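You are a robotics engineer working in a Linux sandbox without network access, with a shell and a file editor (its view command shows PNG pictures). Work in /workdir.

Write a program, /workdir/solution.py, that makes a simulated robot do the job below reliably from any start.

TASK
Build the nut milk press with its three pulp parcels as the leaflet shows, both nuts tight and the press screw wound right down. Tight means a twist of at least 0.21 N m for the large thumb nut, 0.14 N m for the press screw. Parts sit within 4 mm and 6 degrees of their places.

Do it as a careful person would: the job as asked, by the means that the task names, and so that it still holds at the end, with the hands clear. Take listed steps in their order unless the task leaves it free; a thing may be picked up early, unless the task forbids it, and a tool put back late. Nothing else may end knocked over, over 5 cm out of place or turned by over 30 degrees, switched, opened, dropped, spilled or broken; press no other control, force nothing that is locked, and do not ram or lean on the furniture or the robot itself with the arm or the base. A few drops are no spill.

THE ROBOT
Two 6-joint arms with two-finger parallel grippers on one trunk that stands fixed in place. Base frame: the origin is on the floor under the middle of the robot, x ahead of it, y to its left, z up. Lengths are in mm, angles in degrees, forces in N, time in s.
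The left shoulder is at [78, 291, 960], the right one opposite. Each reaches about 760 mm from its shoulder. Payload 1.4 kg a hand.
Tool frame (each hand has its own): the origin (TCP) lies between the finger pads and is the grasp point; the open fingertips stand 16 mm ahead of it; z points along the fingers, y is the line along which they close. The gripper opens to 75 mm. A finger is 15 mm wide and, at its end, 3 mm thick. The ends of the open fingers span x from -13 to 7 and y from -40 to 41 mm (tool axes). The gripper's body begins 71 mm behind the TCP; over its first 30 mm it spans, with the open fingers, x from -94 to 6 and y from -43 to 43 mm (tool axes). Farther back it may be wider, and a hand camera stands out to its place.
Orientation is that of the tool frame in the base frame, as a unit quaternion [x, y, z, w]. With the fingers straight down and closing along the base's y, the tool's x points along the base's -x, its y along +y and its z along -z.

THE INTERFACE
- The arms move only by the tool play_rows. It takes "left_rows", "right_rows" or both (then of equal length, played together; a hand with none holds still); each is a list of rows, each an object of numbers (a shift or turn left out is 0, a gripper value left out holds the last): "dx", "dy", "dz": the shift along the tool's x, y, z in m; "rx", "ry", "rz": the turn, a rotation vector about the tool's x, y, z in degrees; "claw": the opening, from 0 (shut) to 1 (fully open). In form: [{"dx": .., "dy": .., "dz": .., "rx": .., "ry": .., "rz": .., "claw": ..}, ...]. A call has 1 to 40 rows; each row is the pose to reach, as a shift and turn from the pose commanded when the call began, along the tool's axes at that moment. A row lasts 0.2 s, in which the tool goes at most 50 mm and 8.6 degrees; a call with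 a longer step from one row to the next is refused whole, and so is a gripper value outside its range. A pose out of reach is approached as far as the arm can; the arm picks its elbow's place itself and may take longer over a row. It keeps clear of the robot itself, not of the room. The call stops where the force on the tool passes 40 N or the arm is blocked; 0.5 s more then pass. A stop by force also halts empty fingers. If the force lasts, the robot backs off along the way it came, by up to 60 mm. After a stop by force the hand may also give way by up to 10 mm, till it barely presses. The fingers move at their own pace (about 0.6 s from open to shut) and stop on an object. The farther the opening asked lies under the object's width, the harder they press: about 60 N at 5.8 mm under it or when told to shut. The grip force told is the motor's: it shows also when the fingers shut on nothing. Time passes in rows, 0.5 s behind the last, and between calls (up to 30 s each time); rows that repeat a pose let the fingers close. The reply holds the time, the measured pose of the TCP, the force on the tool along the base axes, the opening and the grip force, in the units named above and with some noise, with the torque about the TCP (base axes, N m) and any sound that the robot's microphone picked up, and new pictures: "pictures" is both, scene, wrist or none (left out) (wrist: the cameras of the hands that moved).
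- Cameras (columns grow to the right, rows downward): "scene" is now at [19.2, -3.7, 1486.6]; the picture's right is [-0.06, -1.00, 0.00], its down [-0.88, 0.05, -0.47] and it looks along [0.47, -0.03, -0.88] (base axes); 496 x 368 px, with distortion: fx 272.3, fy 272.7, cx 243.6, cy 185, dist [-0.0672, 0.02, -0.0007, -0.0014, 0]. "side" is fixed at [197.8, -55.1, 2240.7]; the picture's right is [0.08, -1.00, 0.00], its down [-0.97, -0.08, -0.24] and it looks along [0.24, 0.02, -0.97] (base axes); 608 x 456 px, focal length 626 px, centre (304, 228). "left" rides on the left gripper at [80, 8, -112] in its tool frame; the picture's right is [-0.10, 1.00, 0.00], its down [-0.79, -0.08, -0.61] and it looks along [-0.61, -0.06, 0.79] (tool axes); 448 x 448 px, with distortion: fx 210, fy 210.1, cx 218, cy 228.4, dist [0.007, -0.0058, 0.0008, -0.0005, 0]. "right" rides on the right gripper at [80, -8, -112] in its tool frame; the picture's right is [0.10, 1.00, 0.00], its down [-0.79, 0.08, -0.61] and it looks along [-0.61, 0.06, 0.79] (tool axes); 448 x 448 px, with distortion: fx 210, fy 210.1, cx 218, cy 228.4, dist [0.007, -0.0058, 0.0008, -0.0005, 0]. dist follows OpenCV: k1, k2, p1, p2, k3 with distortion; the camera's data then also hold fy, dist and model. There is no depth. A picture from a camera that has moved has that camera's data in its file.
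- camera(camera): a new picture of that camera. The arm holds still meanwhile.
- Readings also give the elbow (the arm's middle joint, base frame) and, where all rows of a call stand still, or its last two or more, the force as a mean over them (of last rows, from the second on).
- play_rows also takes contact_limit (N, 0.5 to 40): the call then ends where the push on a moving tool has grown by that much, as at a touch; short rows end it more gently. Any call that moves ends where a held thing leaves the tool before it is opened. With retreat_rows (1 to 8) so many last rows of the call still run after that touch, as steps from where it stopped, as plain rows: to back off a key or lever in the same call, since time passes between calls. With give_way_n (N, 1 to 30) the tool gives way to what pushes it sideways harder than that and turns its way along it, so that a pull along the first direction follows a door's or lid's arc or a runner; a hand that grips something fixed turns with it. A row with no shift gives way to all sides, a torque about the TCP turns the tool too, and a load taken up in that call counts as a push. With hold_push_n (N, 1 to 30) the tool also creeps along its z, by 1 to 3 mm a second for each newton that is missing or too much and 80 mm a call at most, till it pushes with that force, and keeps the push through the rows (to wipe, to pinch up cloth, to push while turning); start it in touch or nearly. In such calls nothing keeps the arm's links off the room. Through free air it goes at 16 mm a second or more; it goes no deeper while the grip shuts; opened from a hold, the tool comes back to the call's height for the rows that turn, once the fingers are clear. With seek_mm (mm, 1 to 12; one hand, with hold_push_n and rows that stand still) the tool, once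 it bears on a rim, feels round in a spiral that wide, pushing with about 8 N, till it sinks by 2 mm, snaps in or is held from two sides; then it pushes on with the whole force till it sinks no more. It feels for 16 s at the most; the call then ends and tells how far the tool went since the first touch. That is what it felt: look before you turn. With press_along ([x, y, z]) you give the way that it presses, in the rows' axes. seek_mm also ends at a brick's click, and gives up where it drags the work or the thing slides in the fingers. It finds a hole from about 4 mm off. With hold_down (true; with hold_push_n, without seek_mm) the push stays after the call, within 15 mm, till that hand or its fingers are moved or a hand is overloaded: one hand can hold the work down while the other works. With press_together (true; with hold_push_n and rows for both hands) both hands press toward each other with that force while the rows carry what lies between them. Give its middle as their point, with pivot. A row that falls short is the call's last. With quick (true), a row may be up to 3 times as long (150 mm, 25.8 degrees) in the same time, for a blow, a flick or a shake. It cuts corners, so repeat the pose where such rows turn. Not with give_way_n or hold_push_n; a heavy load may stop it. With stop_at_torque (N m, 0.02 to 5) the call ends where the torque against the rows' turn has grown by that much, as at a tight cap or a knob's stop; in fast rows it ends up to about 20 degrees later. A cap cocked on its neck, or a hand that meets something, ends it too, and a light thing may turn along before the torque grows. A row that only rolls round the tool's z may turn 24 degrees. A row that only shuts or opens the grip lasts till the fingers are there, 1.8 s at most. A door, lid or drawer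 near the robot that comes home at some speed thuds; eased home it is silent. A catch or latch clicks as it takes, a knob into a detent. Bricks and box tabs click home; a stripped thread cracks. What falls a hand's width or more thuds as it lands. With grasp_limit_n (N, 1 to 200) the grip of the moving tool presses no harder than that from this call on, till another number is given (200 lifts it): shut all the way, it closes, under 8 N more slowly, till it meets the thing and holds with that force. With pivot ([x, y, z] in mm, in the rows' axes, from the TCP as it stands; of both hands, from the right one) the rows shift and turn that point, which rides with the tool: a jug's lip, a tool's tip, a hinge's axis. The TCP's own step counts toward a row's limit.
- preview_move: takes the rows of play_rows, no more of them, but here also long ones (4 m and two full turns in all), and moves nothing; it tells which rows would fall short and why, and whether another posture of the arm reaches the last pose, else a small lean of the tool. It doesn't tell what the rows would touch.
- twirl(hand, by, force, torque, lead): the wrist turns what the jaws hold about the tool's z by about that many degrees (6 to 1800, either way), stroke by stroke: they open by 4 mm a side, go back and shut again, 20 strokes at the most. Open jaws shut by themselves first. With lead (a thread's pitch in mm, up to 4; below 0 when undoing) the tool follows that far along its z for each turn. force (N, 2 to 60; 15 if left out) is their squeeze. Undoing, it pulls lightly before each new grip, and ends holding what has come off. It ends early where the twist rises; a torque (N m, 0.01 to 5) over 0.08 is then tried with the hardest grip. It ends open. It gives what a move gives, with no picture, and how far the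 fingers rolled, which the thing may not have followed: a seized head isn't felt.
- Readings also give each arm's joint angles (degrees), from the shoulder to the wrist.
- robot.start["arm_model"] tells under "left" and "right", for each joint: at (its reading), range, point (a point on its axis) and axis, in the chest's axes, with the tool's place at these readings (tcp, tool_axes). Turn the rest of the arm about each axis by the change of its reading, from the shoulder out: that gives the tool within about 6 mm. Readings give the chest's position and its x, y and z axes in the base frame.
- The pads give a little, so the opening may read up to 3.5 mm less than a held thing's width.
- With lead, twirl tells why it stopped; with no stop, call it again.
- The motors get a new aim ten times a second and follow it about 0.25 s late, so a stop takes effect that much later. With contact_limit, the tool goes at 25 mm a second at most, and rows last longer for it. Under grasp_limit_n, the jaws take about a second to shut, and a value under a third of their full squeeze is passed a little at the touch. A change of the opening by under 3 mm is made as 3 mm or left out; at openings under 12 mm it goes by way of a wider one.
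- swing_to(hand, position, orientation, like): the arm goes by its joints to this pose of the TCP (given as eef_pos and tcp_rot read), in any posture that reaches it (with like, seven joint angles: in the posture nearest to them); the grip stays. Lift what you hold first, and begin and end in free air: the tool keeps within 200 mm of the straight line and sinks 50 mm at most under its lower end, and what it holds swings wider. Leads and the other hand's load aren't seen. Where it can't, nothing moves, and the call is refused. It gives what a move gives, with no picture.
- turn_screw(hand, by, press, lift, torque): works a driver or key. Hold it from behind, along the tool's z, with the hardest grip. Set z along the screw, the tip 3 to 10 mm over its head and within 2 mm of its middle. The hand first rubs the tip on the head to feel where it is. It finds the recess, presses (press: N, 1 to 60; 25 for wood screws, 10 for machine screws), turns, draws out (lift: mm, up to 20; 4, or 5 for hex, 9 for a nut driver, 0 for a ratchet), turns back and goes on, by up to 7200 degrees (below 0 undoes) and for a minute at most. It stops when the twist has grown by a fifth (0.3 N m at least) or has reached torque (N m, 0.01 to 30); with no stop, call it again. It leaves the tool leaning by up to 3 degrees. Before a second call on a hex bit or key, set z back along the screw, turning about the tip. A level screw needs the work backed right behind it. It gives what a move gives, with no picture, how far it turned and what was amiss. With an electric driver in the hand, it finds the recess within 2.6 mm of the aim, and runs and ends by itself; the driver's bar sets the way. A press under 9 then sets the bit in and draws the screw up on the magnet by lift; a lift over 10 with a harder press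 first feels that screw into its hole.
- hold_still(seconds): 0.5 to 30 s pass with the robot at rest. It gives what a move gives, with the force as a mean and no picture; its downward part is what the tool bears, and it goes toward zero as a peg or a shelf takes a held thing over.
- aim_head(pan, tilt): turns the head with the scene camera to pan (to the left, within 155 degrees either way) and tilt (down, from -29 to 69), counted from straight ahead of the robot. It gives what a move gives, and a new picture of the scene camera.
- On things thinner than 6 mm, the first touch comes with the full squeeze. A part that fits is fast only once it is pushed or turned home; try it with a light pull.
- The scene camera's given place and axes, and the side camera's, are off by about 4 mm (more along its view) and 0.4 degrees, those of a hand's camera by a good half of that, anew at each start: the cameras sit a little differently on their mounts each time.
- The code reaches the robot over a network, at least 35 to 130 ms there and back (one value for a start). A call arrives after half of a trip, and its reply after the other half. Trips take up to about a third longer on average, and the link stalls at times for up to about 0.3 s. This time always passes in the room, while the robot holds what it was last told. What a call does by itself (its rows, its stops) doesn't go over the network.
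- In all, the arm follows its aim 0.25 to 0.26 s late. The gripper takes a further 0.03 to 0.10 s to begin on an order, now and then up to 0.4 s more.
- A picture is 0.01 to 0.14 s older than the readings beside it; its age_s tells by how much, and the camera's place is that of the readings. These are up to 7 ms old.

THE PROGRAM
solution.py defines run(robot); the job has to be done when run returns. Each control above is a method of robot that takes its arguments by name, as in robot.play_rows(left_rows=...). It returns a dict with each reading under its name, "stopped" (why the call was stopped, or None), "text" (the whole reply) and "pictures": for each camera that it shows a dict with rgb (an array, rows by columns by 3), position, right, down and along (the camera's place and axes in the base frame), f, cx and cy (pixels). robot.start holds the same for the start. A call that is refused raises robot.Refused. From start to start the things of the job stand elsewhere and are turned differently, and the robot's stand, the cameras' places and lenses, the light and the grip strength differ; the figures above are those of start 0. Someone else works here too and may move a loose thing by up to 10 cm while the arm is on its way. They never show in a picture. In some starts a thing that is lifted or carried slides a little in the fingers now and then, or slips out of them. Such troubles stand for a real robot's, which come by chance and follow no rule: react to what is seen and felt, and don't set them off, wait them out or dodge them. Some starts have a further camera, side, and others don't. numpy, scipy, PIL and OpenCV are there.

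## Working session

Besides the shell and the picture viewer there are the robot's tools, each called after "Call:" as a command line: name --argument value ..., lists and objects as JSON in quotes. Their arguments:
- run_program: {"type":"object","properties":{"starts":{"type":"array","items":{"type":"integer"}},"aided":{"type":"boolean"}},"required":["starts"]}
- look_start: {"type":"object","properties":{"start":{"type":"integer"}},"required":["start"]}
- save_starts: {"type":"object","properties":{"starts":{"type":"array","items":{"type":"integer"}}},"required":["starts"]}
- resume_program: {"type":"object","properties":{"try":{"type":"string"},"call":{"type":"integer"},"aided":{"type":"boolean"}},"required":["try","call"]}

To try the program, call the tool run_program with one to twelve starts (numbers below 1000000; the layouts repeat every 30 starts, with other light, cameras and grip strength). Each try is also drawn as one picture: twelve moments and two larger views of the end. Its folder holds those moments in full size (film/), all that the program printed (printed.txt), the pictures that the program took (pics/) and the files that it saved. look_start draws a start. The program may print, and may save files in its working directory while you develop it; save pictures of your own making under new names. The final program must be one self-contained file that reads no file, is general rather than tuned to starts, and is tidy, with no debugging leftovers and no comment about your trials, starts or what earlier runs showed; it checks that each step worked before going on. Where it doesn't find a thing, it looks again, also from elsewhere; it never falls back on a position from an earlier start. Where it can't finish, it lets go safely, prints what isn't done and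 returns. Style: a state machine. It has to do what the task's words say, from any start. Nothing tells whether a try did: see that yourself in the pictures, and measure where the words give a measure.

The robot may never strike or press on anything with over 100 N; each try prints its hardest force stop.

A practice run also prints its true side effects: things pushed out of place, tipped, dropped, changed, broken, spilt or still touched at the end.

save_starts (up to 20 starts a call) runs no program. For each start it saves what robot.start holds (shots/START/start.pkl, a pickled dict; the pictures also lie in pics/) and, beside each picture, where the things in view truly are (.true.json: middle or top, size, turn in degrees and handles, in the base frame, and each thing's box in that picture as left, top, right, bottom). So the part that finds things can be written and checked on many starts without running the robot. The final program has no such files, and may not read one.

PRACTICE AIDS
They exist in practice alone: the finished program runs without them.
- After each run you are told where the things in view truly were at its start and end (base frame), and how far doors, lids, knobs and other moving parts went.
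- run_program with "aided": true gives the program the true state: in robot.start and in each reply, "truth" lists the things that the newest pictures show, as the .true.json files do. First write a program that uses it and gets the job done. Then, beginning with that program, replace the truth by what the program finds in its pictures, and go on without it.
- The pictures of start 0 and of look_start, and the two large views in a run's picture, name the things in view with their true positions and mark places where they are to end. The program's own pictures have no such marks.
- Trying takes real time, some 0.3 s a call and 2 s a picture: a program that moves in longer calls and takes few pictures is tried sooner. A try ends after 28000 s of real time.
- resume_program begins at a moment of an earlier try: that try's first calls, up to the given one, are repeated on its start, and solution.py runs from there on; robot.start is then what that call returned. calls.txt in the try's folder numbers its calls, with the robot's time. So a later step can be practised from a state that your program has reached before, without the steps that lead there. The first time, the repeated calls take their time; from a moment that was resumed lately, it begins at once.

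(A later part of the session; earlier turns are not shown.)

```bash
cd /workdir; cat src/i_haul.py; cat dev/sim.py; cat dev/sims.sh
```

```text
# ------------------------------------------------------------------ bringing the base and far parts within reach

# Here complex numbers stand for points on the table and for turns.
POSTS = np.array([-POST_X, POST_X]) + 1j * POST_Y
BASE_MIDDLE, BASE_GYRATION = 10j, 130.0


def planar(T):
    return complex(*T[:2, 3]), np.exp(1j * np.radians(yaw_of(T)))


def on_table(place, turn=1):
    return flat(place.real, place.imag, TABLE, np.angle(turn, deg=True))


def post_at(T, post):
    place, turn = planar(T)
    return place + turn * POSTS[post]


def slide(place, turn, pin, step, middle=BASE_MIDDLE, gyration=BASE_GYRATION):
    """Where a thing gets to when its point pin is drawn by a short step."""
    lever = turn * (pin - middle)
    turned = turn * np.exp(1j * (np.conj(lever) * step).imag / (gyration ** 2 + np.abs(lever) ** 2))
    return place + step + (turn - turned) * pin, turned


def dragged(T, pin, shift, *drag):
    """The poses that a thing goes through while its point pin is drawn straight by shift."""
    n, state, poses = int(abs(shift) / 15) + 1, planar(T), []
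    for _ in range(n):
        state = slide(*state, pin, shift / n, *drag)
        poses.append(on_table(*state))
    return poses


def cells(points):
    return tuple(index.T for index in Chart.cell(np.stack([points.real, points.imag], -1)))


class Sweep:
    """Tells, by one bit for each, which other things a sliding thing comes within a margin of."""

    def __init__(self, world, thing, margin):
        self.outline = thing.shape.outline
        self.things = [other for other in world.known if other is not thing and other not in world.press]
        self.bits = np.zeros(Chart.CELLS, np.int32)
        place, turn = planar(thing.T)
        for i, other in enumerate(self.things):
            room = distances(~covered([other.shape.footprint(other.T)]))
            self.bits |= (room < np.clip(room[cells(place + turn * self.outline)].min() - 4, -1, margin)) << i

    def cells(self, places, turns):
        return cells(places[:, None] + turns[:, None] * self.outline)

    def hits(self, cells):
        return np.bitwise_or.reduce(self.bits[cells], axis=1)

    def each(self, hits):
        return (hits[:, None] >> np.arange(len(self.things))) & 1

    def touched(self, poses):
        """The things that are met at these poses, each with the number of the first such pose."""
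        hits = self.each(self.hits(self.cells(*np.array([planar(T) for T in poses]).T)))
        return dict(sorted(((thing, hit.argmax()) for thing, hit in zip(self.things, hits.T) if hit.any()), key=lambda item: item[1]))


class Site:
    """Plans how the left arm draws the base by its posts to where it can work on it."""
    POST, STEP = (a.ravel() for a in np.meshgrid([0, 1], np.r_[40 * 1j ** (np.arange(12) / 3), 18 * 1j ** (np.arange(6) / 1.5)]))

    def __init__(self, world, arm):
        self.world, self.root = world, complex(*arm.root[:2])
        self.sweep, self.wide = Sweep(world, world.base, 12), Sweep(world, world.base, 26)
        self.blocked = ~world.table & (Chart.GRID[:, 0] > 500).reshape(Chart.CELLS)
        kinds = np.array([thing.kind for thing in self.sweep.things])
        self.holder, self.delicate = kinds == 'holder', (kinds == 'holder') | (kinds == 'screw')
        self.reach = max(r for r in range(300, 400, 2) if r == 300 or arm.solve(arm.station(r, 10, TABLE + STUD_Z + 25)) is not None)
        self.prices = np.array([2.5 if thing.kind == 'screw' else 0.5 + thing.shape.size[0] / 300
                                + max(0, abs(planar(thing.T)[0] - self.root) - 500) / 100 for thing in self.sweep.things])

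    def last_cost(self, place, turn):
        """What speaks against leaving the base so: above all, the hand has to stand upright over both posts."""
        posts = np.array([place + turn * post - self.root for post in POSTS])
        skew = wrap(np.angle(turn / posts.mean(0), deg=True) - 90, 180)
        far, near = np.maximum(np.abs(posts).max(0) - self.reach + 14, 0), np.maximum(310 - np.abs(posts.mean(0)), 0)
        overhang = self.world.near_edge - (place[:, None] + turn[:, None] * self.sweep.outline).real.min(1)
        return ((far / 12) ** 2 + (near / 15) ** 2 + (skew / 14) ** 4 + (np.angle(place - self.root, deg=True) / 25) ** 2
                + np.maximum(overhang - 20, 0) / 40 + (self.brink(place, turn) / 10) ** 2)

    def brink(self, place, turn):
        return np.maximum(self.world.near_edge + 65 - (place + turn * BASE_MIDDLE).real, 0)

    def advance(self, nodes, numbers):
        """The nodes that follow by one step."""
        old = np.repeat(nodes, len(self.POST))
        new, step = old.copy(), np.tile(self.STEP, len(nodes))
        new['post'], new['parent'] = np.tile(self.POST, len(nodes)), np.repeat(numbers, len(self.POST))
        new['place'], new['turn'] = place, turn = slide(old['place'], old['turn'], POSTS[new['post']], step)
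        post, outline = place + turn * POSTS[new['post']], self.sweep.cells(place, turn)
        new['hits'] |= self.sweep.hits(outline)
        hit, reach = self.sweep.each(new['hits'] & ~old['hits']), np.abs(post - self.root)
        new['cost'] += (np.abs(step) / 150 + 0.03 + (new['post'] != old['post']) + 1.5 * np.abs(turn - old['turn']) + hit @ self.prices
                        + 0.4 * self.wide.each(self.wide.hits(outline)) @ self.delicate + np.maximum(reach - 620, 0) / 40)
        return new[(hit @ self.holder == 0) & (reach > 325 + 3 * np.maximum(np.angle(post - self.root, deg=True) - 24, 0))
                   & (post.imag < self.world.wall - 130) & ~self.blocked[outline].any(1)
                   & (self.brink(place, turn) < np.maximum(20, self.brink(old['place'], old['turn'])))
                   & ((turn / planar(self.world.base.T)[1]).real > 0.3)]

    def plan(self, post=-1, toll=0.0):
        """A* over the base's poses; gives the steps, each as the post drawn and the pose reached. Setting out costs toll."""
        nodes = np.array([(*planar(self.world.base.T), post, 0, 0, -1)],
                         [('place', complex), ('turn', complex), ('post', int), ('hits', int), ('cost', float), ('parent', int)])
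        waiting, seen = np.array([0]), np.full((80, 120, 64, 2), np.inf)
        best, best_cost = 0, self.last_cost(nodes['place'], nodes['turn'])[0] - toll
        while len(waiting):
            bound = nodes['cost'][waiting] + np.maximum(np.abs(nodes['place'][waiting] - self.root) - 330, 0) / 100
            if bound.min() + 0.3 > best_cost:
                break
            now, waiting = waiting[bound < bound.min() + 0.3], waiting[bound >= bound.min() + 0.3]
            new = self.advance(nodes[now], now)
            new = new[np.argsort(new['cost'])]
            keys = np.ravel_multi_index(np.int32([new['place'].real / 16, new['place'].imag / 16 + 60, np.angle(new['turn']) * 10 + 32,
                                                  new['post']]), seen.shape, mode='clip')
            keys, first = np.unique(keys, return_index=True)
            better = new['cost'][first] < seen.flat[keys] - 0.3
            new = new[first[better]]
            seen.flat[keys[better]] = new['cost']
            total = new['cost'] + self.last_cost(new['place'], new['turn'])
            if len(new) and total.min() < best_cost:
                best, best_cost = len(nodes) + total.argmin(), total.min()
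            nodes, waiting = np.concatenate([nodes, new]), np.r_[waiting, len(nodes) + np.arange(len(new))]
        if self.last_cost(nodes['place'][[best]], nodes['turn'][[best]]) > 20:
            raise Trouble('no way to bring the base within reach')
        steps = []
        while best:
            steps.insert(0, (nodes['post'][best], on_table(nodes['place'][best], nodes['turn'][best])))
            best = nodes['parent'][best]
        return steps

    def in_the_way(self, steps):
        return self.sweep.touched([T for _, T in steps])

    def clear_part(self, steps, tolerated):
        """The steps up to the first that meets a thing which isn't tolerated."""
        return steps and steps[:min([n for thing, n in self.in_the_way(steps).items() if thing not in tolerated], default=None)]


def first_leg(steps):
    """The poses up to the first change of post."""
    return [T for _, T in takewhile(lambda step: step[0] == steps[0][0], steps)]


def post_grip(arm, point, height, tilt, veer):
    return tool((point.real, point.imag, TABLE + height), bearing((point.real, point.imag) - arm.root[:2]) + veer, tilt)


def choose_post_grip(world, arm, post, poses):
    """The height, tilt and veer with which the arm can hold the post through the most of these poses of the base."""
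    scenes = [(post_at(T, post), Obstacles(world, world.press, [(world.base.shape, T)])) for T in [world.base.T] + poses]
    found = []
    for height, tilt, veer in product((85, 95, 110, 125), range(45, 75, 5), (0, -25, 25, -40, 40)):
        postures = []
        for point, obstacles in scenes:
            q = arm.solve(post_grip(arm, point, height, tilt, veer), 3)
            if q is None or not obstacles.allow(arm, q, 44, EASY):
                break
            postures.append(q)
        if len(postures) > 1:
            cost = max(map(strain, postures)) + height / 4 + abs(tilt - 58) / 5 + abs(veer) / 2.5 - 20 * len(postures)
            found.append((cost, height, tilt, veer))
    if not found:
        raise Trouble('no grip on the post')
    return min(found)[1:]


def takeable(arms, obstacles, kind, T):
    return any(options(arm, obstacles, GRASPS[kind], turns(kind, T), HOVER, most=1) for arm in arms)


def hook_points(shape, outward):
    """Where shut fingers can draw a part in: the point, how far their tips reach past it, and a cost."""
    found = [((-outward * inner + (0, 0, high)), min(4, inner / 3), 4) for _, _, inner, _, _, high in shape.tubes if inner and high < 20]
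    if not shape.period:
        return found + [(outward * shape.size[0] / 2 + (0, 0, shape.size[2]), 6, 0)]
    (_, length), (_, width), (_, top) = shape.boxes[0]
    for x in np.linspace(-1, 1, 7) * (length - 14):
        found += [(np.array([x, np.sign(outward[1]) * y, top]), past, cost) for y, past, cost in ((width, 6, 0), (12 - width, 0, 30))]
    return found


def choose_hook(arm, obstacles, point, past):
    """A pose in which the side of the shut fingers lies on this point, their tips past it."""
    for tilt in range(30, 63, 2):
        for roll in (-90, 90, -60, 60):
            T = tool(point, bearing(point - arm.root), tilt, roll)
            T = T @ flat(3, (2.8 + past / 3) * np.sign(T[2, 1]), past - 14)
            q = arm.solve(T, 1)
            if q is not None and arm.solve(raised(T, 30)) is not None and obstacles.allow(arm, q, 0):
                return T


def choose_drag(world, arms, thing):
    """How to draw a far part nearer: the arm, its pose, the shift, the part's poses on the way, and what they meet."""
    obstacles, sweep, found = Obstacles(world, [thing]), Sweep(world, thing, 6), []
    for arm in arms:
        outward = inv(thing.T)[:3, :3] @ rot('z', bearing(thing.T[:3, 3] - arm.root))[:, 0]
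        for pin, past, price in hook_points(thing.shape, outward):
            point = apply(thing.T, pin)
            hook = choose_hook(arm, obstacles, point, past)
            for veer in (0, -20, 20, -40, 40) if hook is not None else ():
                for far in (50, 85, 120):
                    shift = rot('z', bearing(arm.root - point) + veer)[:, 0] * far
                    poses = [thing.T] + dragged(thing.T, complex(*pin[:2]), complex(*shift[:2]), 0, 0.3 * np.hypot(*thing.shape.size[:2]))
                    blocking, end = sweep.touched(poses), arm.solve(shifted(hook, shift))
                    if end is not None and obstacles.allow(arm, end, 0):
                        cost = price + (180 - tilt_of(hook)) / 4 + abs(veer) / 8 - far / 30 + 14 * len(blocking) + strain(arm.solve(hook)) / 4
                        found.append((cost, arm, hook, shift, poses, list(blocking)))
    found = sorted(found, key=lambda each: each[0])[:30]
    return min(found, key=lambda each: each[0] - 10 * takeable(arms, obstacles, thing.kind, each[4][-1]))[1:] if found else None


def choose_move(world, arms, thing, wanted, kept=()):
    """The arm, grasp, start and free spot for moving a part to where the left arm has one of the wanted grasps."""
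    kind, obstacles, found = thing.kind, Obstacles(world, [thing]), []
    places, room, spare = Floor(world, [thing], kept).spots(kind)
    for arm in [thing.arm] if thing.arm else arms:
        picks = as_held(thing) if thing.arm else options(arm, obstacles, GRASPS[kind], turns(kind, thing.T), HOVER)
        reach = [np.linalg.norm(places[:, :2, 3] - each.root[:2], axis=1) for each in (arms[0], arm)]
        price = (np.linalg.norm(places[:, :2, 3] - thing.place[:2, 3], axis=1) / 40
                 + (spare / 1.5 if kept and thing.shape.size[0] > 200 else np.maximum(0, 36 - room))
                 + np.maximum(0, reach[0] - 430) / 8 + np.maximum(0, 250 - reach[0]) / 4 + np.maximum(0, reach[1] - 480) / 12)
        for each, r in zip((arms[0], arm), reach) if thing.shape.period else ():
            price += np.maximum(0, r - 430) * np.abs(((places[:, :2, 3] - each.root[:2]) * places[:, :2, 1]).sum(1)) / r / 5
        tried, feasible = [], 0
        for i in np.argsort(price) if picks else ():
            if any(np.all(np.less(gap(places[i], T), (28, 20))) for T in tried):
                continue
            tried.append(places[i])
            ends = turns(kind, places[i])
            puts = options(arm, obstacles, picks, ends, HOVER, most=2)
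            if puts:
                later = options(arms[0], obstacles, wanted, ends, HOVER, most=1)
                grasp = min(puts, key=lambda grasp: puts[grasp][0] + picks[grasp][0])
                cost = price[i] + (puts[grasp][0] + picks[grasp][0]) / 3 + sum(wanted[each][0] + later[each][0] for each in later) / 2
                found.append((cost + 60 * (not later), arm, grasp, picks[grasp][1], puts[grasp][1]))
                feasible += bool(later or not wanted)
            if feasible >= 10 or len(tried) >= 250:
                break
    return min(found, key=lambda each: each[0]) if found else None
"""Logistics without physics: python dev/sim.py START..."""
exec(open('/workdir/dev/load.py').read())
import os
class Fake(Job):
    def park(s, arm): arm.q=inverse(arm.root, arm.station(230, 75, 1030, 10))
    def travel(s, arm, T, opening=None):
        goal=arm.solve(T)
        if goal is None: raise Trouble('out of reach')
        s.park(s.right if arm is s.left else s.left); route(arm, Obstacles(s.world), goal, opening or arm.opening); arm.q=goal; arm.opening=opening or arm.opening
    def pick(s, arm, thing, grasp, start):
        thing.T=start; s.travel(arm, raised(start @ grasp.T, HOVER), grasp.opening); thing.T=inv(grasp.T); thing.arm=arm; arm.held=thing; arm.grasp=grasp; arm.opening=grasp.hold.width; s.count+=1
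    def put(s, arm, target):
        t=arm.held; s.travel(arm, raised(target @ inv(t.T), HOVER)); t.T=target; t.arm=arm.held=None
    def pull(s, steps, tolerated):
        print('    grip', list(t.kind for t in tolerated), choose_post_grip(s.world, s.left, steps[0][0], first_leg(steps))); s.park(s.left); s.count+=1
        if len(s.shots)==1:
            for _,T in steps: s.shots[0]=draw(s.world,T,s.shots[0])
        s.world.base.T=first_leg(steps)[-1]; s.shots.append(draw(s.world))
    def draw_in(s, thing, arm, hook, shift):
        _,_,_,poses,_=choose_drag(s.world, s.arms, thing); print('    DRAG', thing.kind, arm.name, 180-tilt_of(hook), shift); thing.T=poses[-1]; s.count+=1
    def fit(s):
        arm=s.left; t=arm.held; T=s.seat(); s.travel(arm, arm.reachable(raised(T@inv(t.T), s.step.rise))); arm.q=arm.solve(arm.reachable(raised(T@inv(t.T), min(HOVER,s.step.rise))))
        t.T=s.world.base.T@s.step.seat; t.arm=arm.held=None; t.fitted=True; s.done+=1; s.moves=0
        return s.fetch if s.done<17 and s.count<60 and s.done<int(os.environ.get('UPTO',17)) else None
    def run(s,state):
        while state and s.count<60:
            try: state=state()
            except Trouble as e: print('TROUBLE',e); pickle.dump([(t.kind,t.place,t.fitted) for t in s.world.things],open(f'/workdir/w/fail_{st}.pkl','wb')); traceback.print_exc(limit=-3,file=sys.stdout); break
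def draw(W,T=None,old=None,k=.28):
    im=np.full((int(800*k),int(1400*k),3),255,np.uint8); f=lambda p:np.int32(np.c_[(900-p[:,1])*k,(950-p[:,0])*k])
    if T is not None: return cv2.polylines(old,[f(W.base.shape.footprint(T))],True,(0,200,255))
    p=f(Chart.GRID[W.table.ravel()]); ok=(p>=0).all(1)&(p<im.shape[1::-1]).all(1); im[p[ok,1],p[ok,0]]=225
    for y in (300,-300): cv2.circle(im,tuple(f(np.array([[60,y]]))[0]),int(476*k),(150,150,255))
    for t in W.known:
        if not t.arm: cv2.polylines(im,[f(t.shape.footprint(t.T))],True,dict(screw=(255,0,0),holder=(0,160,0),base=(0,0,255)).get(t.kind,(0,0,0)))
    return im
if __name__=='__main__':
    ims=[]
    for st in map(int,sys.argv[1:]):
        class R: start=pickle.load(open(f'/workdir/shots/{st%30}/start.pkl','rb')); Refused=KeyError
        J=Fake(R); things,J.world.table,J.world.leaflet,J.world.near_edge,J.world.wall=pickle.load(open(f'/workdir/w/world_{st}.pkl','rb')); J.count=0
        for kind,T in things: J.world.add(kind,T,1)
        for kind,T in truth(st):
            if J.world.missing(kind) and J.world.vacant(kind,T): J.world.add(kind,T,1)
        if J.world.missing('holder'): J.world.add('holder',J.world.of_kind('screw')[0].T,1)
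        for a in J.arms: J.park(a)
        J.shots=[draw(J.world)]; t0=time.time(); print('=====',st,[k for k in LOOKS if J.world.missing(k)]); J.run(J.place_base); print('RESULT',st,'done',J.done,'actions',J.count,'time',round(time.time()-t0))
        for im in (J.shots[0],J.shots[min(1,len(J.shots)-1)],draw(J.world)): cv2.putText(im,str(st),(5,20),0,.6,(0,0,0)); ims.append(im)
    grid(ims,3,f'/workdir/w/sim{sys.argv[1]}.png')
cd /workdir; export OMP_NUM_THREADS=1 OPENBLAS_NUM_THREADS=1
(python dev/sim.py $1 > w/sim1.txt 2>&1 & python dev/sim.py $2 > w/sim2.txt 2>&1; wait); grep -h -E "RESULT|TROUBLE|Error" w/sim[12].txt
```

```bash
cd /workdir; cat src/f_arm.py
```

```text
# ------------------------------------------------------------------ moving an arm

class Trouble(Exception):
    """A step didn't work; it may be tried again."""


class Arm:
    """Drives one arm by its joints, making up for their friction and for the errors of their readings."""
    # Errors: the arm's foot, the joints' zeros, their give under load, the tool, and what is left at the present pose.
    PRIOR = np.array([9, 9, 3, 0.5, 0.6, 0.7, 1, 1, 1, 2.8, 2.8, 2.8, 0.01, 0.1, 0.12, 0.3, 0.3, 0.3,
                      1.2, 1.2, 2, 0.4, 0.4, 0.4, 0.8, 0.8, 0.8, 0.25, 0.25, 0.25])
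    PULSE_GAIN = np.array([1.0, 1.2, 1.3, 0.7, 0.7, 0.6])
    # Points of the hand, and how far each keeps from the robot's stand and from the column of the arm's first joint.
    HAND = np.array([(80, 0, -112, 44, 90), (0, 45, 0, 38, 90), (0, -45, 0, 38, 90), (-20, 45, -50, 52, 105),
                     (-20, -45, -50, 52, 105), (-44, 0, -166, 75, 125), (-44, 0, -240, 75, 125)], float)
    STAND = np.array([90.0, 122, -125])

    def __init__(self, robot, world, name):
        self.robot, self.world, self.name = robot, world, name
        self.side = 1 if name == 'left' else -1
        self.root = np.array([60.0, 300.0 * self.side, 960.0])
        self.mount, self.calibrated = camera_mount(self.side), False
        self.errors, self.slots = np.zeros(len(self.PRIOR)), world.allot(self.PRIOR)
        self.errors[15:17] = 0.67
        self.both = [self]
        self.friction, self.sag = FRICTION.copy(), SAG.copy()
        self.threshold = np.tile(1.5 * FRICTION, (2, 1))
        self.held, self.grasp, self.q = None, None, np.zeros(6)
        self.adrift = False            # it was stopped, so the motors' aim is only roughly known
        self.shunned = []              # tool poses at which something went wrong
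        self.read(robot.start)
        self.aim, self.last_seen_from = self.q.copy(), self.q.copy()

    def station(self, reach, heading, height, tilt=0.0, roll=0.0):
        """A tool pose given from the arm's foot; heading and roll count outward."""
        heading *= self.side
        return tool(np.r_[self.root[:2] + reach * rot('z', heading)[:2, 0], height], heading, tilt, roll * self.side)

    def read(self, reply):
        r = reply[self.name + '_joint angles']
        q = np.array([-self.side * r[0], r[1], r[3], r[4], self.side * (r[5] - 90), -self.side * r[6]])
        J = np.radians(jacobian(self.root, q)[:3] * 1000)
        miss = reply[self.name + '_eef_pos'] - forward(self.root, q)[:3, 3]
        q += J.T @ np.linalg.solve(J @ J.T + 4 * np.eye(3), miss)
        self.q = np.clip(self.q, q - PLAY, q + PLAY)
        self.opening, self.squeeze = reply[self.name + '_opening'], reply[self.name + '_gripper_force']
        self.reply = reply

    # -- the true pose

    def true_pose(self, q, errors=None):
        e = self.errors if errors is None else errors
        T, points, axes = chain(self.root, q)
        centres = np.array([(points[1] + points[2]) / 2, (points[2] + points[3]) / 2, points[4], apply(T, np.array([-44, 0, -90.0]))])
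        weights = np.array([0.0137, 0.0098, 0.0069, 0.0069]) * (np.arange(6)[:, None] < (2, 3, 5, 6))
        levers = weights @ centres - weights.sum(1)[:, None] * points
        load = levers[:, 0] * axes[:, 1] - levers[:, 1] * axes[:, 0]
        bent = forward(np.zeros(3), q + e[6:12] + e[12:18] * load)
        return shifted(twist(e[:6]) @ bent @ twist(e[18:24] + e[24:]), self.root)

    def camera_derivatives(self, q):
        back = inv(self.true_pose(q) @ self.mount)
        return np.array([untwist(back @ self.true_pose(q, self.errors + 0.01 * unit) @ self.mount) * 100
                         for unit in np.eye(len(self.errors))]).T

    def age_errors(self, q):
        """What the error model left over at the last picture holds the less, the farther the arm has gone since."""
        keep = 0.9 * np.exp(-np.linalg.norm(q - self.last_seen_from) / 40)
        self.last_seen_from = q
        local, cov = slice(self.slots.stop - 6, self.slots.stop), self.world.cov
        self.errors[-6:] *= keep
        cov[local] *= keep
        cov[:, local] *= keep
        cov[local, local] += np.diag(self.PRIOR[-6:] ** 2 * (1 - keep ** 2))

    def doubt(self):
        """Allows for a tool that is farther off than the error model can explain."""
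        local = slice(self.slots.stop - 6, self.slots.stop)
        self.world.cov[local, local] += np.diag(self.PRIOR[-6:] ** 2 * 12)

    @property
    def pose(self):
        return self.true_pose(self.q)

    def solve(self, T, margin=0.0, rounds=2):
        """The readings at which the tool truly is at T; None if it can't get there."""
        q = inverse(self.root, T)
        for share in (0.02, 0.05):
            if q is None:
                q = inverse(self.root, shifted(T, share * (self.root - T[:3, 3])))
        if not within_limits(q, -18):
            return None
        for _ in range(rounds):
            q = inverse(self.root, T @ inv(self.true_pose(q)) @ forward(self.root, q))
            if q is None:
                return None
        return q if within_limits(q, margin) and self.spares_body(T) else None

    def spares_body(self, T):
        points = (apply(T, self.HAND[:, :3]) - self.root) * (1, self.side, 1)
        stand, column = np.maximum(points - self.STAND, 0), np.c_[points[:, :2], np.maximum(points[:, 2] - 40, 0)]
        return (np.linalg.norm([stand, column], axis=2).T > self.HAND[:, 3:]).all()

    def reachable(self, T):
        """The pose T; if that lies just beyond the arm's reach, it is leant outward and drawn in a little."""
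        outward, across = rot('z', bearing(T[:3, 3] - self.root))[:, :2].T
        poses = (pose(twist(np.r_[0, 0, 0, -across * min(slack, 4)])[:3, :3] @ T[:3, :3], T[:3, 3] - outward * max(slack - 4, 0))
                 for slack in (0, 1, 2, 3, 4, 8, 12, 16, 20))
        return next((U for U in poses if self.solve(U) is not None), T)

    # -- rows

    def rows(self, aims, claw=None):
        back = inv(forward(self.root, self.aim))
        rows = []
        for aim in aims:
            step = untwist(back @ forward(self.root, aim)) * (0.001, 0.001, 0.001, 1, 1, 1)
            rows.append(dict(zip(('dx', 'dy', 'dz', 'rx', 'ry', 'rz'), step.tolist())))
            if claw is not None:
                rows[-1]['claw'] = float(np.clip(claw / 75, 0, 1))
        return rows

    def send(self, aims, claw=None, **options):
        """Gives the motors these aims, one for each row."""
        steps, last = [], self.aim
        for aim in np.clip(aims, JOINT_LOW - (1.5, 1.5, 8, 1.5, 1.5, 1.5), JOINT_HIGH + 1.1):
            distance, angle = gap(forward(self.root, last), forward(self.root, aim))
            n = int(max(distance / 46, angle / 8)) + 1
            steps += [last + (aim - last) * (i + 1) / n for i in range(n)]
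            last = aim
        for i in range(0, len(steps), 40):
            part = steps[i:i + 40]
            self.heed(self.robot.play_rows(**{self.name + '_rows': self.rows(part, claw)}, **options), part[-1])

    def jump(self, q):
        """Goes to q in free air by an absolute command, after which the motors' aim is known."""
        T = forward(self.root, q)
        self.heed(self.robot.swing_to(hand=self.name, position=T[:3, 3].tolist(), orientation=quaternion(T[:3, :3]).tolist(),
                                      like=list(self.reply[self.name + '_joint angles'])), q.copy())
        self.adrift = False

    def heed(self, reply, aim):
        """Takes in the reply to a move. A stop puts the aims of both arms where they stand."""
        self.read(reply)
        self.aim = aim
        if reply['stopped'] or any('out of reach' in key for key in reply):
            for arm in self.both:
                arm.read(reply)
                arm.aim, arm.adrift = arm.q.copy(), True
            if not reply['stopped']:
                self.jump(self.q)
            raise Trouble(f'the {self.name} arm was stopped: {reply["stopped"] or "out of reach"}')

    def push(self, force, q=None):
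        """How much further the aims must lie for the tool to exert this force (N, room axes)."""
        return jacobian(self.root, self.q if q is None else q)[:3].T @ force / STIFFNESS

    def balance(self, q):
        """The aims that hold the arm and its load at q without leaning on the friction."""
        return q + self.sag + (self.push((0, 0, PARTS[self.held.kind].weight), q) if self.held else 0)

    def lead(self, goals):
        """Aims that make the joints pass through the goals in spite of their friction, and each joint's last way."""
        at, aim, way, aims = self.q, self.aim, np.zeros(6), []
        for goal in goals:
            moves = np.abs(goal - at) > STILL + PLAY
            way = np.where(moves, np.sign(goal - at), way)
            aim = np.where(moves, self.balance(goal) + way * self.friction, aim)
            at = np.where(moves, goal, at)
            aims.append(aim)
        return aims, way

    def follow(self, goals, claw=None, free=False, **options):
        """Passes through the goals. Where it ends in free air, what it misses by refines friction and sag."""
        aims, way = self.lead(goals)
        travelled = np.abs(goals[-1] - goals[max(0, len(goals) - 6)]) > 1
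        self.send(aims + aims[-1:], claw, **options)
        if free:
            miss = np.clip(goals[-1] - self.q, -0.8, 0.8) * travelled
            self.sag += 0.12 * miss
            self.friction = np.clip(self.friction + 0.12 * miss * way, 0.5 * FRICTION, 1.7 * FRICTION)

    def relax(self, claw=None, rows=1, **options):
        """Puts every aim in the middle of its joint's friction, so that nothing creeps or presses."""
        self.send([self.balance(self.q)] * rows, claw, **options)

    def grip(self, opening, **options):
        """Moves the fingers alone and waits for them."""
        self.send([self.aim], opening, **options)
        for _ in range(4):
            before = self.opening
            self.send([self.aim])
            if abs(self.opening - before) < 0.5:
                break

    def pulse(self, change):
        """Moves joints by less than they slip when pulled steadily."""
        before, middle, way = self.q, self.balance(self.q), (change > 0).astype(int)
        moves = np.abs(change) > STILL
        size = moves * np.sign(change) * (self.threshold[way, range(6)] + np.abs(change) / self.PULSE_GAIN)
        self.send([middle + size, middle + moves * change])
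        missing = np.clip((change - (self.q - before)) * np.sign(change), -0.5, 0.3) / self.PULSE_GAIN
        self.threshold[way, range(6)] += 0.6 * moves * missing
        self.threshold = np.clip(self.threshold, FRICTION, 2.5 * FRICTION)

    def trim(self, T, tolerance):
        """Works the tool into the pose T by pulses, sparing the three large joints, which tend to overshoot."""
        goal, J = self.solve(T), jacobian(self.root, self.q) * np.repeat([np.radians(1000), 1.2], 3)[:, None]
        misses = []
        for _ in range(4):
            misses.append(gap(self.pose, T)[0])
            if goal is None or gap(self.pose, T)[0] < tolerance:
                break
            miss, choices = J @ (goal - self.q), []
            for swing, lift, bend in np.ndindex(2, 2, 2):
                change = np.linalg.lstsq(J * (swing, lift, bend, 1, 1, 1), miss, rcond=None)[0]
                choices.append((np.linalg.norm(J @ change - miss) + 0.5 * swing + 0.7 * (lift + bend + lift * bend), change))
            self.pulse(min(choices, key=lambda choice: choice[0])[1])
        trace('     trim', np.array(misses), gap(self.pose, T)[0])

    def pace(self, corners, speed=1.0):
        """Rows along straight stretches of joint space, easing out at the end."""
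        dense = [corners[0]]
        for a, b in zip(corners, corners[1:]):
            n = int(np.abs(b - a).max() / 4) + 1
            dense += [a + (b - a) * (i + 1) / n for i in range(n)]
        poses = [forward(self.root, q) for q in dense]
        times = np.cumsum([0] + [max(np.max(np.divide(gap(A, B), (40, 7))), 1e-6) / speed for A, B in zip(poses, poses[1:])])
        n = int(times[-1]) + 2
        share = np.r_[0.4, np.ones(n - 2), 0.5, 0.15]
        moments = np.cumsum(share) / share.sum() * times[-1]
        return list(np.array([np.interp(moments, times, column) for column in np.array(dense).T]).T)

    def line(self, T, speed=0.4):
        """Rows along the straight line from the tool's pose to T."""
        start = self.pose
        n = int(np.max(np.divide(gap(start, T), (10, 3)))) + 1
        corners = [self.solve(between(start, T, (i + 1) / n)) for i in range(n)]
        if any(q is None for q in corners):
            raise Trouble(f'the {self.name} arm does not reach along a line')
        return self.pace([self.q] + corners, speed)

    # -- looking

    def view(self):
        """A new picture of the hand's camera."""
        view = View(self.robot.camera(camera=self.name)['pictures'][self.name])
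        view.q, view.opening = self.q, self.opening
        return view

    def take_in(self, view):
        pieces = [piece - (0, 0, 1) for piece in finger_pieces(view.opening)] + [box_corners(box) + (0, 0, 4) for box in PALM]
        view.blank([apply(inv(self.mount), piece) for piece in pieces], 2)
        self.world.observe(view, self, view.q)
        return view

    def look(self):
        return self.take_in(self.view())

    def find_mount(self, views):
        """Finds the camera's place on the hand from the open fingers, which are the same in all these views."""
        view = views[0]
        shared = view.smooth
        view.smooth = np.median([each.smooth for each in views], axis=0).astype(np.float32)
        prior, shift = np.diag([2.0, 2.0, 4, 0.15, 0.15, 0.15]) ** 2, np.zeros(6)
        for spread in (None, 2, 1.5, 1.2, 1, 0.8, 0.8):
            view.T = camera_mount(self.side) @ twist(shift)
            edges = Edges(view, finger_outline(view.opening), np.eye(4), masked=False)
            uv, moves, _ = edges.linearise(inv(view.T))
            if spread is None:
                shift = best_shift(view, uv, edges.normals, moves, prior)
            else:
                offsets, trust = edges.match(uv, spread)
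                shift = np.linalg.solve(np.linalg.inv(prior) + moves.T @ (moves * trust[:, None]),
                                        moves.T @ (trust * (offsets + moves @ shift)))
        self.mount, self.calibrated, view.smooth = camera_mount(self.side) @ twist(shift), True, shared
```

```bash
cd /workdir; cat src/g_plan.py; cat dev/load.py
```

```text
# ------------------------------------------------------------------ keeping clear, and choosing grasps

class Hold:
    """A way to pinch a part: at (x, y), the jaws moving across the given directions, the tips down to low."""

    def __init__(self, x, y, directions, width, low, high, cost=0.0, final=True):
        self.x, self.y, self.directions, self.width, self.low, self.high = x, y, directions, width, low, high
        self.cost, self.final = cost, final        # final: good enough for setting it on the press


class Part:
    def __init__(self, weight, squeeze, holds):
        self.weight, self.squeeze, self.holds = weight, squeeze, holds


def along(places, width, low, high):
    return [Hold(x, 0, [0], width, low, high, abs(x) / 2, abs(x) <= 40) for x in sorted({*places, *np.negative(places)})]


def around(width, low, high):
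    return [Hold(0, 0, [0], width, low, high)]


PARTS = {
    'cup': Part(0.4, 20, around(55, 20, 36)),
    'sieve': Part(0.4, 20, around(57, 13, 24)),
    'pan': Part(1.5, 200, [Hold(0, -67, [90, 270], 20, 1, 11)]
                + [Hold(x, y, [90, 270], 2, 4, 17, 30, False) for x in (-69, 69) for y in (-30, 0, 30)]
                + [Hold(x, y, [0, 180], 2, 4, 17, 30, False) for x in (-40, 40) for y in (-47, 47)]),
    'short rack': Part(0.4, 200, along([0, 15, 22, 30, 50], 56, 2, 10)),
    'parcel': Part(0.6, 5, along([0, 10, 18, 25], 52, 2.5, 16)),
    'rack': Part(0.5, 200, along([0, 10, 20, 35, 60, 85], 56, 0.5, 8)),
    'board': Part(1.0, 200, along([0, 10, 20, 35, 60, 85], 56, 1, 11)),
    'block': Part(0.2, 30, around(36, 7, 16)),
    'bar': Part(1.5, 200, along([0, 20, 40, 70], 34, 2, 14)),
    'collar': Part(0.2, 30, around(22, 1, 8)),
    'nut': Part(0.5, 30, around(30, 5.5, 15)),
    'screw': Part(0.5, 30, around(45, 39, 53)),
}
TILTS = (0, 8, -8, 15, -15, 22, -22, 30, -30, 38, 45, 50, 55)


class Grasp:
    """The tool's pose in a part's frame, leaning about the line along which the jaws close."""

    def __init__(self, hold, direction, tilt):
        self.hold, self.tilt = hold, tilt
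        self.opening = min(72, hold.width + 22)
        self.cost = hold.cost + abs(tilt) / 3 + (tilt / 10) ** 2
        R = tool((0, 0, 0), direction, tilt)[:3, :3]
        pad = R @ (-1.5, 0, 16 - (hold.high - hold.low) / 2)
        lowest = min((R @ (x, 0, 16))[2] for x in FINGER[0, 1:3])
        self.T = pose(R, (hold.x - pad[0], hold.y - pad[1], hold.low - lowest))


def as_held(thing):
    """The ways in which a held part counts as taken: as it is seen to sit in the fingers, else as it was gripped."""
    grasp = copy(thing.arm.grasp)
    grasp.T = inv(thing.T)
    return {grasp: (0, None), thing.arm.grasp: (60, None)}


GRASPS = {kind: sorted((Grasp(hold, direction, tilt) for hold in part.holds for direction in hold.directions for tilt in TILTS),
                       key=lambda grasp: grasp.cost) for kind, part in PARTS.items()}


def turns(kind, T):
    """The poses that look the same as T."""
    return [T @ flat(0, 0, 0, yaw) for yaw in np.arange(0, 360, SHAPES[kind].period or 15)]


def grid_in(box, step):
    axes = [np.linspace(low, high, int((high - low) / step) + 2) for low, high in box]
    points = np.array(np.meshgrid(*axes)).reshape(3, -1).T
    return points[((points == box[:, 0]) | (points == box[:, 1])).any(1)]


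def finger_points():
    points = []
    for z in np.r_[16:-20:-3, -20:-68:-6]:
        x0, x1, thick = (np.interp(-z, -FINGER[:, 0], column) for column in FINGER[:, 1:].T)
        points += [(x, y, z) for x in np.linspace(x0, x1, int((x1 - x0) / 7) + 2) for y in np.linspace(0, thick, int(thick / 12) + 2)]
    return np.array(points)


# Room to keep beside and under the fingers, the hand and the axis of the arm.
TIGHT = (2, -1), (4, 3), (36, 34)
EASY = (2, -1), (12, 8), (36, 34)
NARROW = (4, 6), (4, 5), (36, 34)
ROOMY = (12, 14), (14, 14), (46, 46)


class Obstacles:
    """Height maps of the scene, widened by several margins."""
    CELL, CORNER, CELLS = 2.0, np.array([-300.0, -1000.0]), (700, 1050)
    FINGER = finger_points()
    CAMERA = grid_in(np.array([[-12, 12], [-12, 12], [-22, 2]], float), 11)
    PALM = np.vstack([grid_in(PALM[0], 10), grid_in(np.array([[-10, 70], [-8, 8], [-130, -118]], float), 10)])

    def __init__(self, world, without=(), extra=()):
        self.wall = world.wall
        self.prisms = [(box_corners([(-300, 135), (-450, 450), (0,)])[:, :2], 895.0),
                       (box_corners([(-300, 1100), (self.wall, 1100), (0,)])[:, :2], 2000.0)]
        standing = [(thing.shape, raised(thing.T, -2 * thing.fitted)) for thing in world.known if not thing.arm and thing not in without]
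        pieces = world.leaflet_pieces() + [piece for shape, T in standing + list(extra) for piece in shape.pieces(T)]
        self.prisms += [(corners[:, :2], corners[:, 2].max()) for corners in pieces]
        self.prisms.sort(key=lambda prism: prism[1])
        self.maps = {}

    def heights(self, points, margin):
        if margin not in self.maps:
            heights = self.maps[margin] = np.full(self.CELLS, TABLE, np.float32)
            for outline, top in self.prisms:
                hull = cv2.convexHull(np.round((outline - self.CORNER)[:, ::-1] / self.CELL * 16).astype(np.int32))
                cv2.fillConvexPoly(heights, hull, float(top), shift=4)
                cv2.polylines(heights, [hull], True, float(top), max(1, int(2 * margin / self.CELL)), shift=4)
        i = np.clip(np.round((points[:, :2] - self.CORNER) / self.CELL), 0, np.subtract(self.CELLS, 1)).astype(int)
        return self.maps[margin][i[:, 0], i[:, 1]]

    def above(self, points, margin, clearance):
        return (points[:, 2] >= self.heights(points, margin) + clearance).all()

    def allow(self, arm, q, opening, margins=TIGHT, load=None, T=None):
        """Whether fingers, hand, forearm and load are clear at q."""
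        T = arm.true_pose(q) if T is None else T
        half = self.FINGER + (0, opening / 2, 0)
        if not self.above(apply(T, np.vstack([half, half * (1, -1, 1)])), *margins[0]) or not arm.spares_body(T):
            return False
        if not self.above(apply(T, np.vstack([self.PALM, apply(arm.mount, self.CAMERA)])), *margins[1]):
            return False
        if load and not self.above(apply(T @ load.T, load.shape.surface), *margins[0]):
            return False
        _, points, axes = chain(arm.root, q)
        balls = [points[2] + (points[3] - points[2]) * share for share in np.linspace(0, 1, 8)]
        balls += [points[4], points[4] - 58 * axes[4], apply(T, np.array([-44, 0, -128.0]))]
        return points[3:, 1].max() < self.wall - 95 and self.above(np.array(balls), *margins[2])


def strain(q):
    """A cost that grows near the joints' limits."""
    return np.sum(np.maximum(0, (5, 5, 20, 8, 12, 16) - room_of(q)) ** 2) / 20 + abs(q[5]) / 30 + abs(q[4]) / 10


def best_pose(arm, obstacles, grasp, places, rise, snug=False):
    """The cost and the best of these poses of a part at which the arm can hold it so and lift it straight up."""
    found = []
    for T in places:
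        q = inverse(arm.root, T @ grasp.T)
        if within_limits(q, -3):
            failures = sum(np.all(np.less(gap(raised(T @ grasp.T, rise), U), (40, 10))) for U in arm.shunned)
            found.append((strain(q) + 12 * failures, failures, T))
    opening, best = grasp.hold.width + 10 if snug else grasp.opening, None
    for _, failures, T in sorted(found, key=lambda each: each[0]):
        q, high = (arm.solve(raised(T @ grasp.T, height), 1.5, rounds=1) for height in (0, rise))
        if q is not None and high is not None:
            cost = max(strain(q), strain(high) / 2) + 12 * failures
            if obstacles.allow(arm, q, opening, EASY, T=T @ grasp.T):
                return cost, T
            if not best and obstacles.allow(arm, q, opening, T=T @ grasp.T):
                best = cost + 25, T
    return best


def route(arm, obstacles, goal, opening):
    """Corners in joint space that lead to the goal: up from both ends, swung and drawn in as far as needed, and across."""
    tucked = inverse(arm.root, tool(arm.root + (290, 0, 85), 0, 12))

    def passable(a, b):
        n = int(np.max(np.abs(b - a) / (2, 2, 3, 5, 6, 8))) + 1
        return all(obstacles.allow(arm, a + (b - a) * i / n, opening, margins, arm.held) for i in range(n + 1))

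    def exits(q):
        climb, found = [q], []
        while len(climb) < 13 and (top := arm.solve(raised(arm.true_pose(q), 20 * len(climb)), rounds=1)) is not None:
            climb.append(top)
        for n in sorted({*range(0, len(climb), 2), len(climb) - 1}):
            for swing in swings:
                path = climb[:n + 1] + [climb[n] + (swing, 0, 0, 0, 0, 0)]
                inner = last = climb[n]
                for share in (0, 0.3, 0.6, 1):
                    last, inner = inner, path[-1] + share * (tucked - path[-1]) * (0, 1, 1, 1, 1, 0)
                    if not passable(last, inner):
                        break
                    found.append((20 * n + 300 * share + 10 * abs(swing), path + [inner]))
        return found

    for margins, swings in ((ROOMY, [0]), (ROOMY, [-12, 0, 12]), (NARROW, [-12, 0, 12])):
        if passable(arm.q, goal):
            return [arm.q, goal]
        outs, backs = exits(arm.q), exits(goal)
        for _, out, back in sorted(((a + b, out, back) for a, out in outs for b, back in backs), key=lambda pair: pair[0]):
            if passable(out[-1], back[-1]):
                return out + back[::-1]


def options(arm, obstacles, grasps, places, rise, snug=False, most=None):
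    """The cheapest of these grasps with which the arm holds a part at one of the places, as {grasp: (cost, place)}."""
    found = {}
    if min(np.linalg.norm(T[:2, 3] - arm.root[:2]) for T in places) < 790:
        for grasp in grasps:
            best = best_pose(arm, obstacles, grasp, places, rise, snug)
            if best:
                found[grasp] = (grasp.cost + best[0], best[1])
                if len(found) == most:
                    break
    return dict(sorted(found.items(), key=lambda item: item[1][0]))


def covered(outlines):
    """The cells of the chart that lie within these convex outlines."""
    mask = np.zeros(Chart.CELLS, np.uint8)
    for outline in outlines:
        cv2.fillConvexPoly(mask, np.int32((outline - Chart.CORNER)[:, ::-1] / Chart.CELL * 16), 1, shift=4)
    return mask > 0


def distances(free):
    return cv2.distanceTransform(np.uint8(free), cv2.DIST_L2, 5) * Chart.CELL


class Floor:
    """How far each spot of the table is from the nearest thing, kept outline or edge."""

    def __init__(self, world, without=(), kept=()):
        outlines = [thing.shape.footprint(thing.T) for thing in world.things if not thing.arm and thing not in without]
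        self.room = distances(np.pad(world.table & ~covered(outlines + list(kept)), 1))[1:-1, 1:-1]

    def spots(self, kind):
        """Free places for a part, and the least and the mean room round each."""
        shape = SHAPES[kind]
        xy = np.mgrid[200:760:14, -420:860:14].reshape(2, -1).T
        xy = xy[self.room[Chart.cell(xy)] > shape.size[:2].min() / 2 + 14]
        places = np.array([flat(x, y, TABLE, yaw) for x, y in xy for yaw in range(0, int(shape.period) or 1, 15)]).reshape(-1, 4, 4)
        outline = shape.outline
        points = np.einsum('nij,kj->nki', places[:, :2, :2], np.c_[outline.real, outline.imag]) + places[:, None, :2, 3]
        room = self.room[Chart.cell(points.reshape(-1, 2))].reshape(len(places), len(outline))
        free = room.min(1) > 17
        return places[free], room[free].min(1), room[free].mean(1)
import sys,glob,json,pickle,time;sys.path.insert(0,'/workdir/dev')
for f in sorted(glob.glob('/workdir/src/*.py'))+['/workdir/dev/harness.py']: exec(compile(open(f).read(),f,'exec'))
from plot import *
np.set_printoptions(precision=2,suppress=True,linewidth=200)
KIND={'press base':'base','catch cup':'cup','brass sieve':'sieve','drip pan':'pan','short drain rack':'short rack','pulp parcel':'parcel','long press rack':'rack','pressing board':'board','red thrust block':'block','green cross bar':'bar','steel collar':'collar','large thumb nut':'nut'}
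def truth(s):
    th={}
    for f in glob.glob(f'/workdir/shots/{s%30}/pics/*.true.json'):
        for t in json.load(open(f))['things']: th[(t['name'],tuple(t['centre']))]=t
    return [(KIND[t['name']],flat(*t['centre'][:2],TABLE,t['yaw'])@flat(0,18*(t['name']=='drip pan'))) for t in th.values()]
def bright(rgb,z=2,gain=.7): return cv2.resize((255*(rgb/255.)**gain).astype(np.uint8),None,fx=z,fy=z,interpolation=cv2.INTER_CUBIC)
def overlay(view,items,z=2,gain=.7):
    im=bright(view.rgb,z,gain)
    e=cv2.resize(view.free,None,fx=z,fy=z,interpolation=0);im[(cv2.dilate(e,np.ones((2,2)))>e)]=(0,0,255)
    for sh,T in items:
        ed=Edges(view,sh,T,items)
        for p in view.pixels(apply(T,ed.points)): cv2.circle(im,tuple(np.round(((p+.5)*z-.5)*16).astype(int)),int(6*z),(0,255,255),-1,cv2.LINE_AA,4)
    return im
class Run:
    def __init__(s,name):
        s.dir=glob.glob(f'/workdir/runs/{name}*')[0]; d=pickle.load(open(s.dir+'/log.pkl','rb')); s.log=d['log']; s.points=d['points']; s.sent=d.get('sent'); s.looked={l[0]:l for l in d['looked']}; s.calls={e[3]:e for e in s.log[1:]}
    def job(s,i):
        class R: Refused=KeyError
        return undump(s.points[i][2],R)
    def view(s,call):
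        (c,p),=s.calls[call][2]['pictures'].items(); v=View(dict(p,rgb=cv2.imdecode(p['rgb'],1)))
        if call in s.looked:
            _,v.name,v.q,v.opening,v.T,v.mount,v.things=s.looked[call]
            v.blank([apply(inv(v.mount),p) for p in finger_pieces(v.opening)+[box_corners(b)+(0,0,6) for b in PALM]],2)
        return v
    def pics(s): return [c for c,e in s.calls.items() if e[2].get('pictures')]
    def show(s,call,z=1.4,over=True,crop=None):
        v=s.view(call); im=overlay(v,[(SHAPES[t[0]],t[1]) for t in v.things],z) if over and call in s.looked else bright(v.rgb,z)
        if crop: im=np.ascontiguousarray(im[int(crop[1]*z):int(crop[3]*z),int(crop[0]*z):int(crop[2]*z)])
        cv2.putText(im,str(call),(4,16),0,.6,(255,255,0),2); return im
    def rows(s,a,b,arm='left'):
        for c in range(a,b+1):
            if c in s.calls and arm+'_eef_pos' in s.calls[c][2]:
                name,kw,rep,_=s.calls[c]; print(c,name,len(kw.get(arm+'_rows',[])),rep[arm+'_eef_pos'],[j for i,j in enumerate(rep[arm+'_joint angles']) if i!=2],rep[arm+'_force'],rep[arm+'_wrist_torque'],rep[arm+'_opening'],rep[arm+'_gripper_force'],rep['stopped'] or '')
def replay(r,upto=30):
    """The survey of a logged run, done anew."""
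    class R: start=r.log[0][2]; Refused=KeyError
    J=Job(R); views={'left':[],'right':[]}
    for name,kw,rep,c in r.log[1:upto+1]:
        if name=='aim_head': J.world.search(r.view(c),head=True)
        elif name=='camera':
            arm=getattr(J,kw['camera']); v=r.view(c); v.free[2:-2,2:-2]=1; v.q,v.opening=arm.q,arm.opening; views[arm.name].append(v)
        else:
            for arm in J.arms: arm.read(rep)
    for arm in (J.right,J.left):
        arm.find_mount(views[arm.name])
        for v in views[arm.name]: J.world.search(arm.take_in(v))
    return J
def ortho(view,T,z,xr,yr,k=4):
    xs,ys=np.arange(xr[0],xr[1],1/k),np.arange(yr[1],yr[0],-1/k); X,Y=np.meshgrid(xs,ys)
    uv=view.pixels(apply(T,np.c_[X.ravel(),Y.ravel(),np.full(X.size,z)])).reshape(*X.shape,2).astype(np.float32)
    im=cv2.remap(bright(view.rgb,1),uv[...,0],uv[...,1],cv2.INTER_CUBIC)
    for x in np.arange(np.ceil(xr[0]/10)*10,xr[1],10):
        for y in np.arange(np.ceil(yr[0]/10)*10,yr[1],10): cv2.circle(im,(int((x-xr[0])*k),int((yr[1]-y)*k)),2 if x==0 or y==0 else 1,(0,255,255),-1)
    return im
def true_things(r,c):
    return [(KIND[t['name']],flat(*t['centre'][:2],t['foot_top_z'][0],t['yaw'])@flat(0,18*(t['name']=='drip pan')),t['tilt']) for t in r.calls[c][2]['truth'] if t['name'] in KIND]
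def true_on_seat(r,c,step):
    th=true_things(r,c); base=[T for k,T,_ in th if k=='base']
    if not base: return None
    seat=base[0]@step.seat; near=sorted([(np.linalg.norm(T[:3,3]-seat[:3,3]),i) for i,(k,T,_) in enumerate(th) if k==step.kind])
    if not near: return None
    _,T,tilt=th[near[0][1]]; U=inv(seat)@T
    return np.r_[U[:3,3],wrap(yaw_of(U),180) if SHAPES[step.kind].period>=180 else 0,tilt]
```

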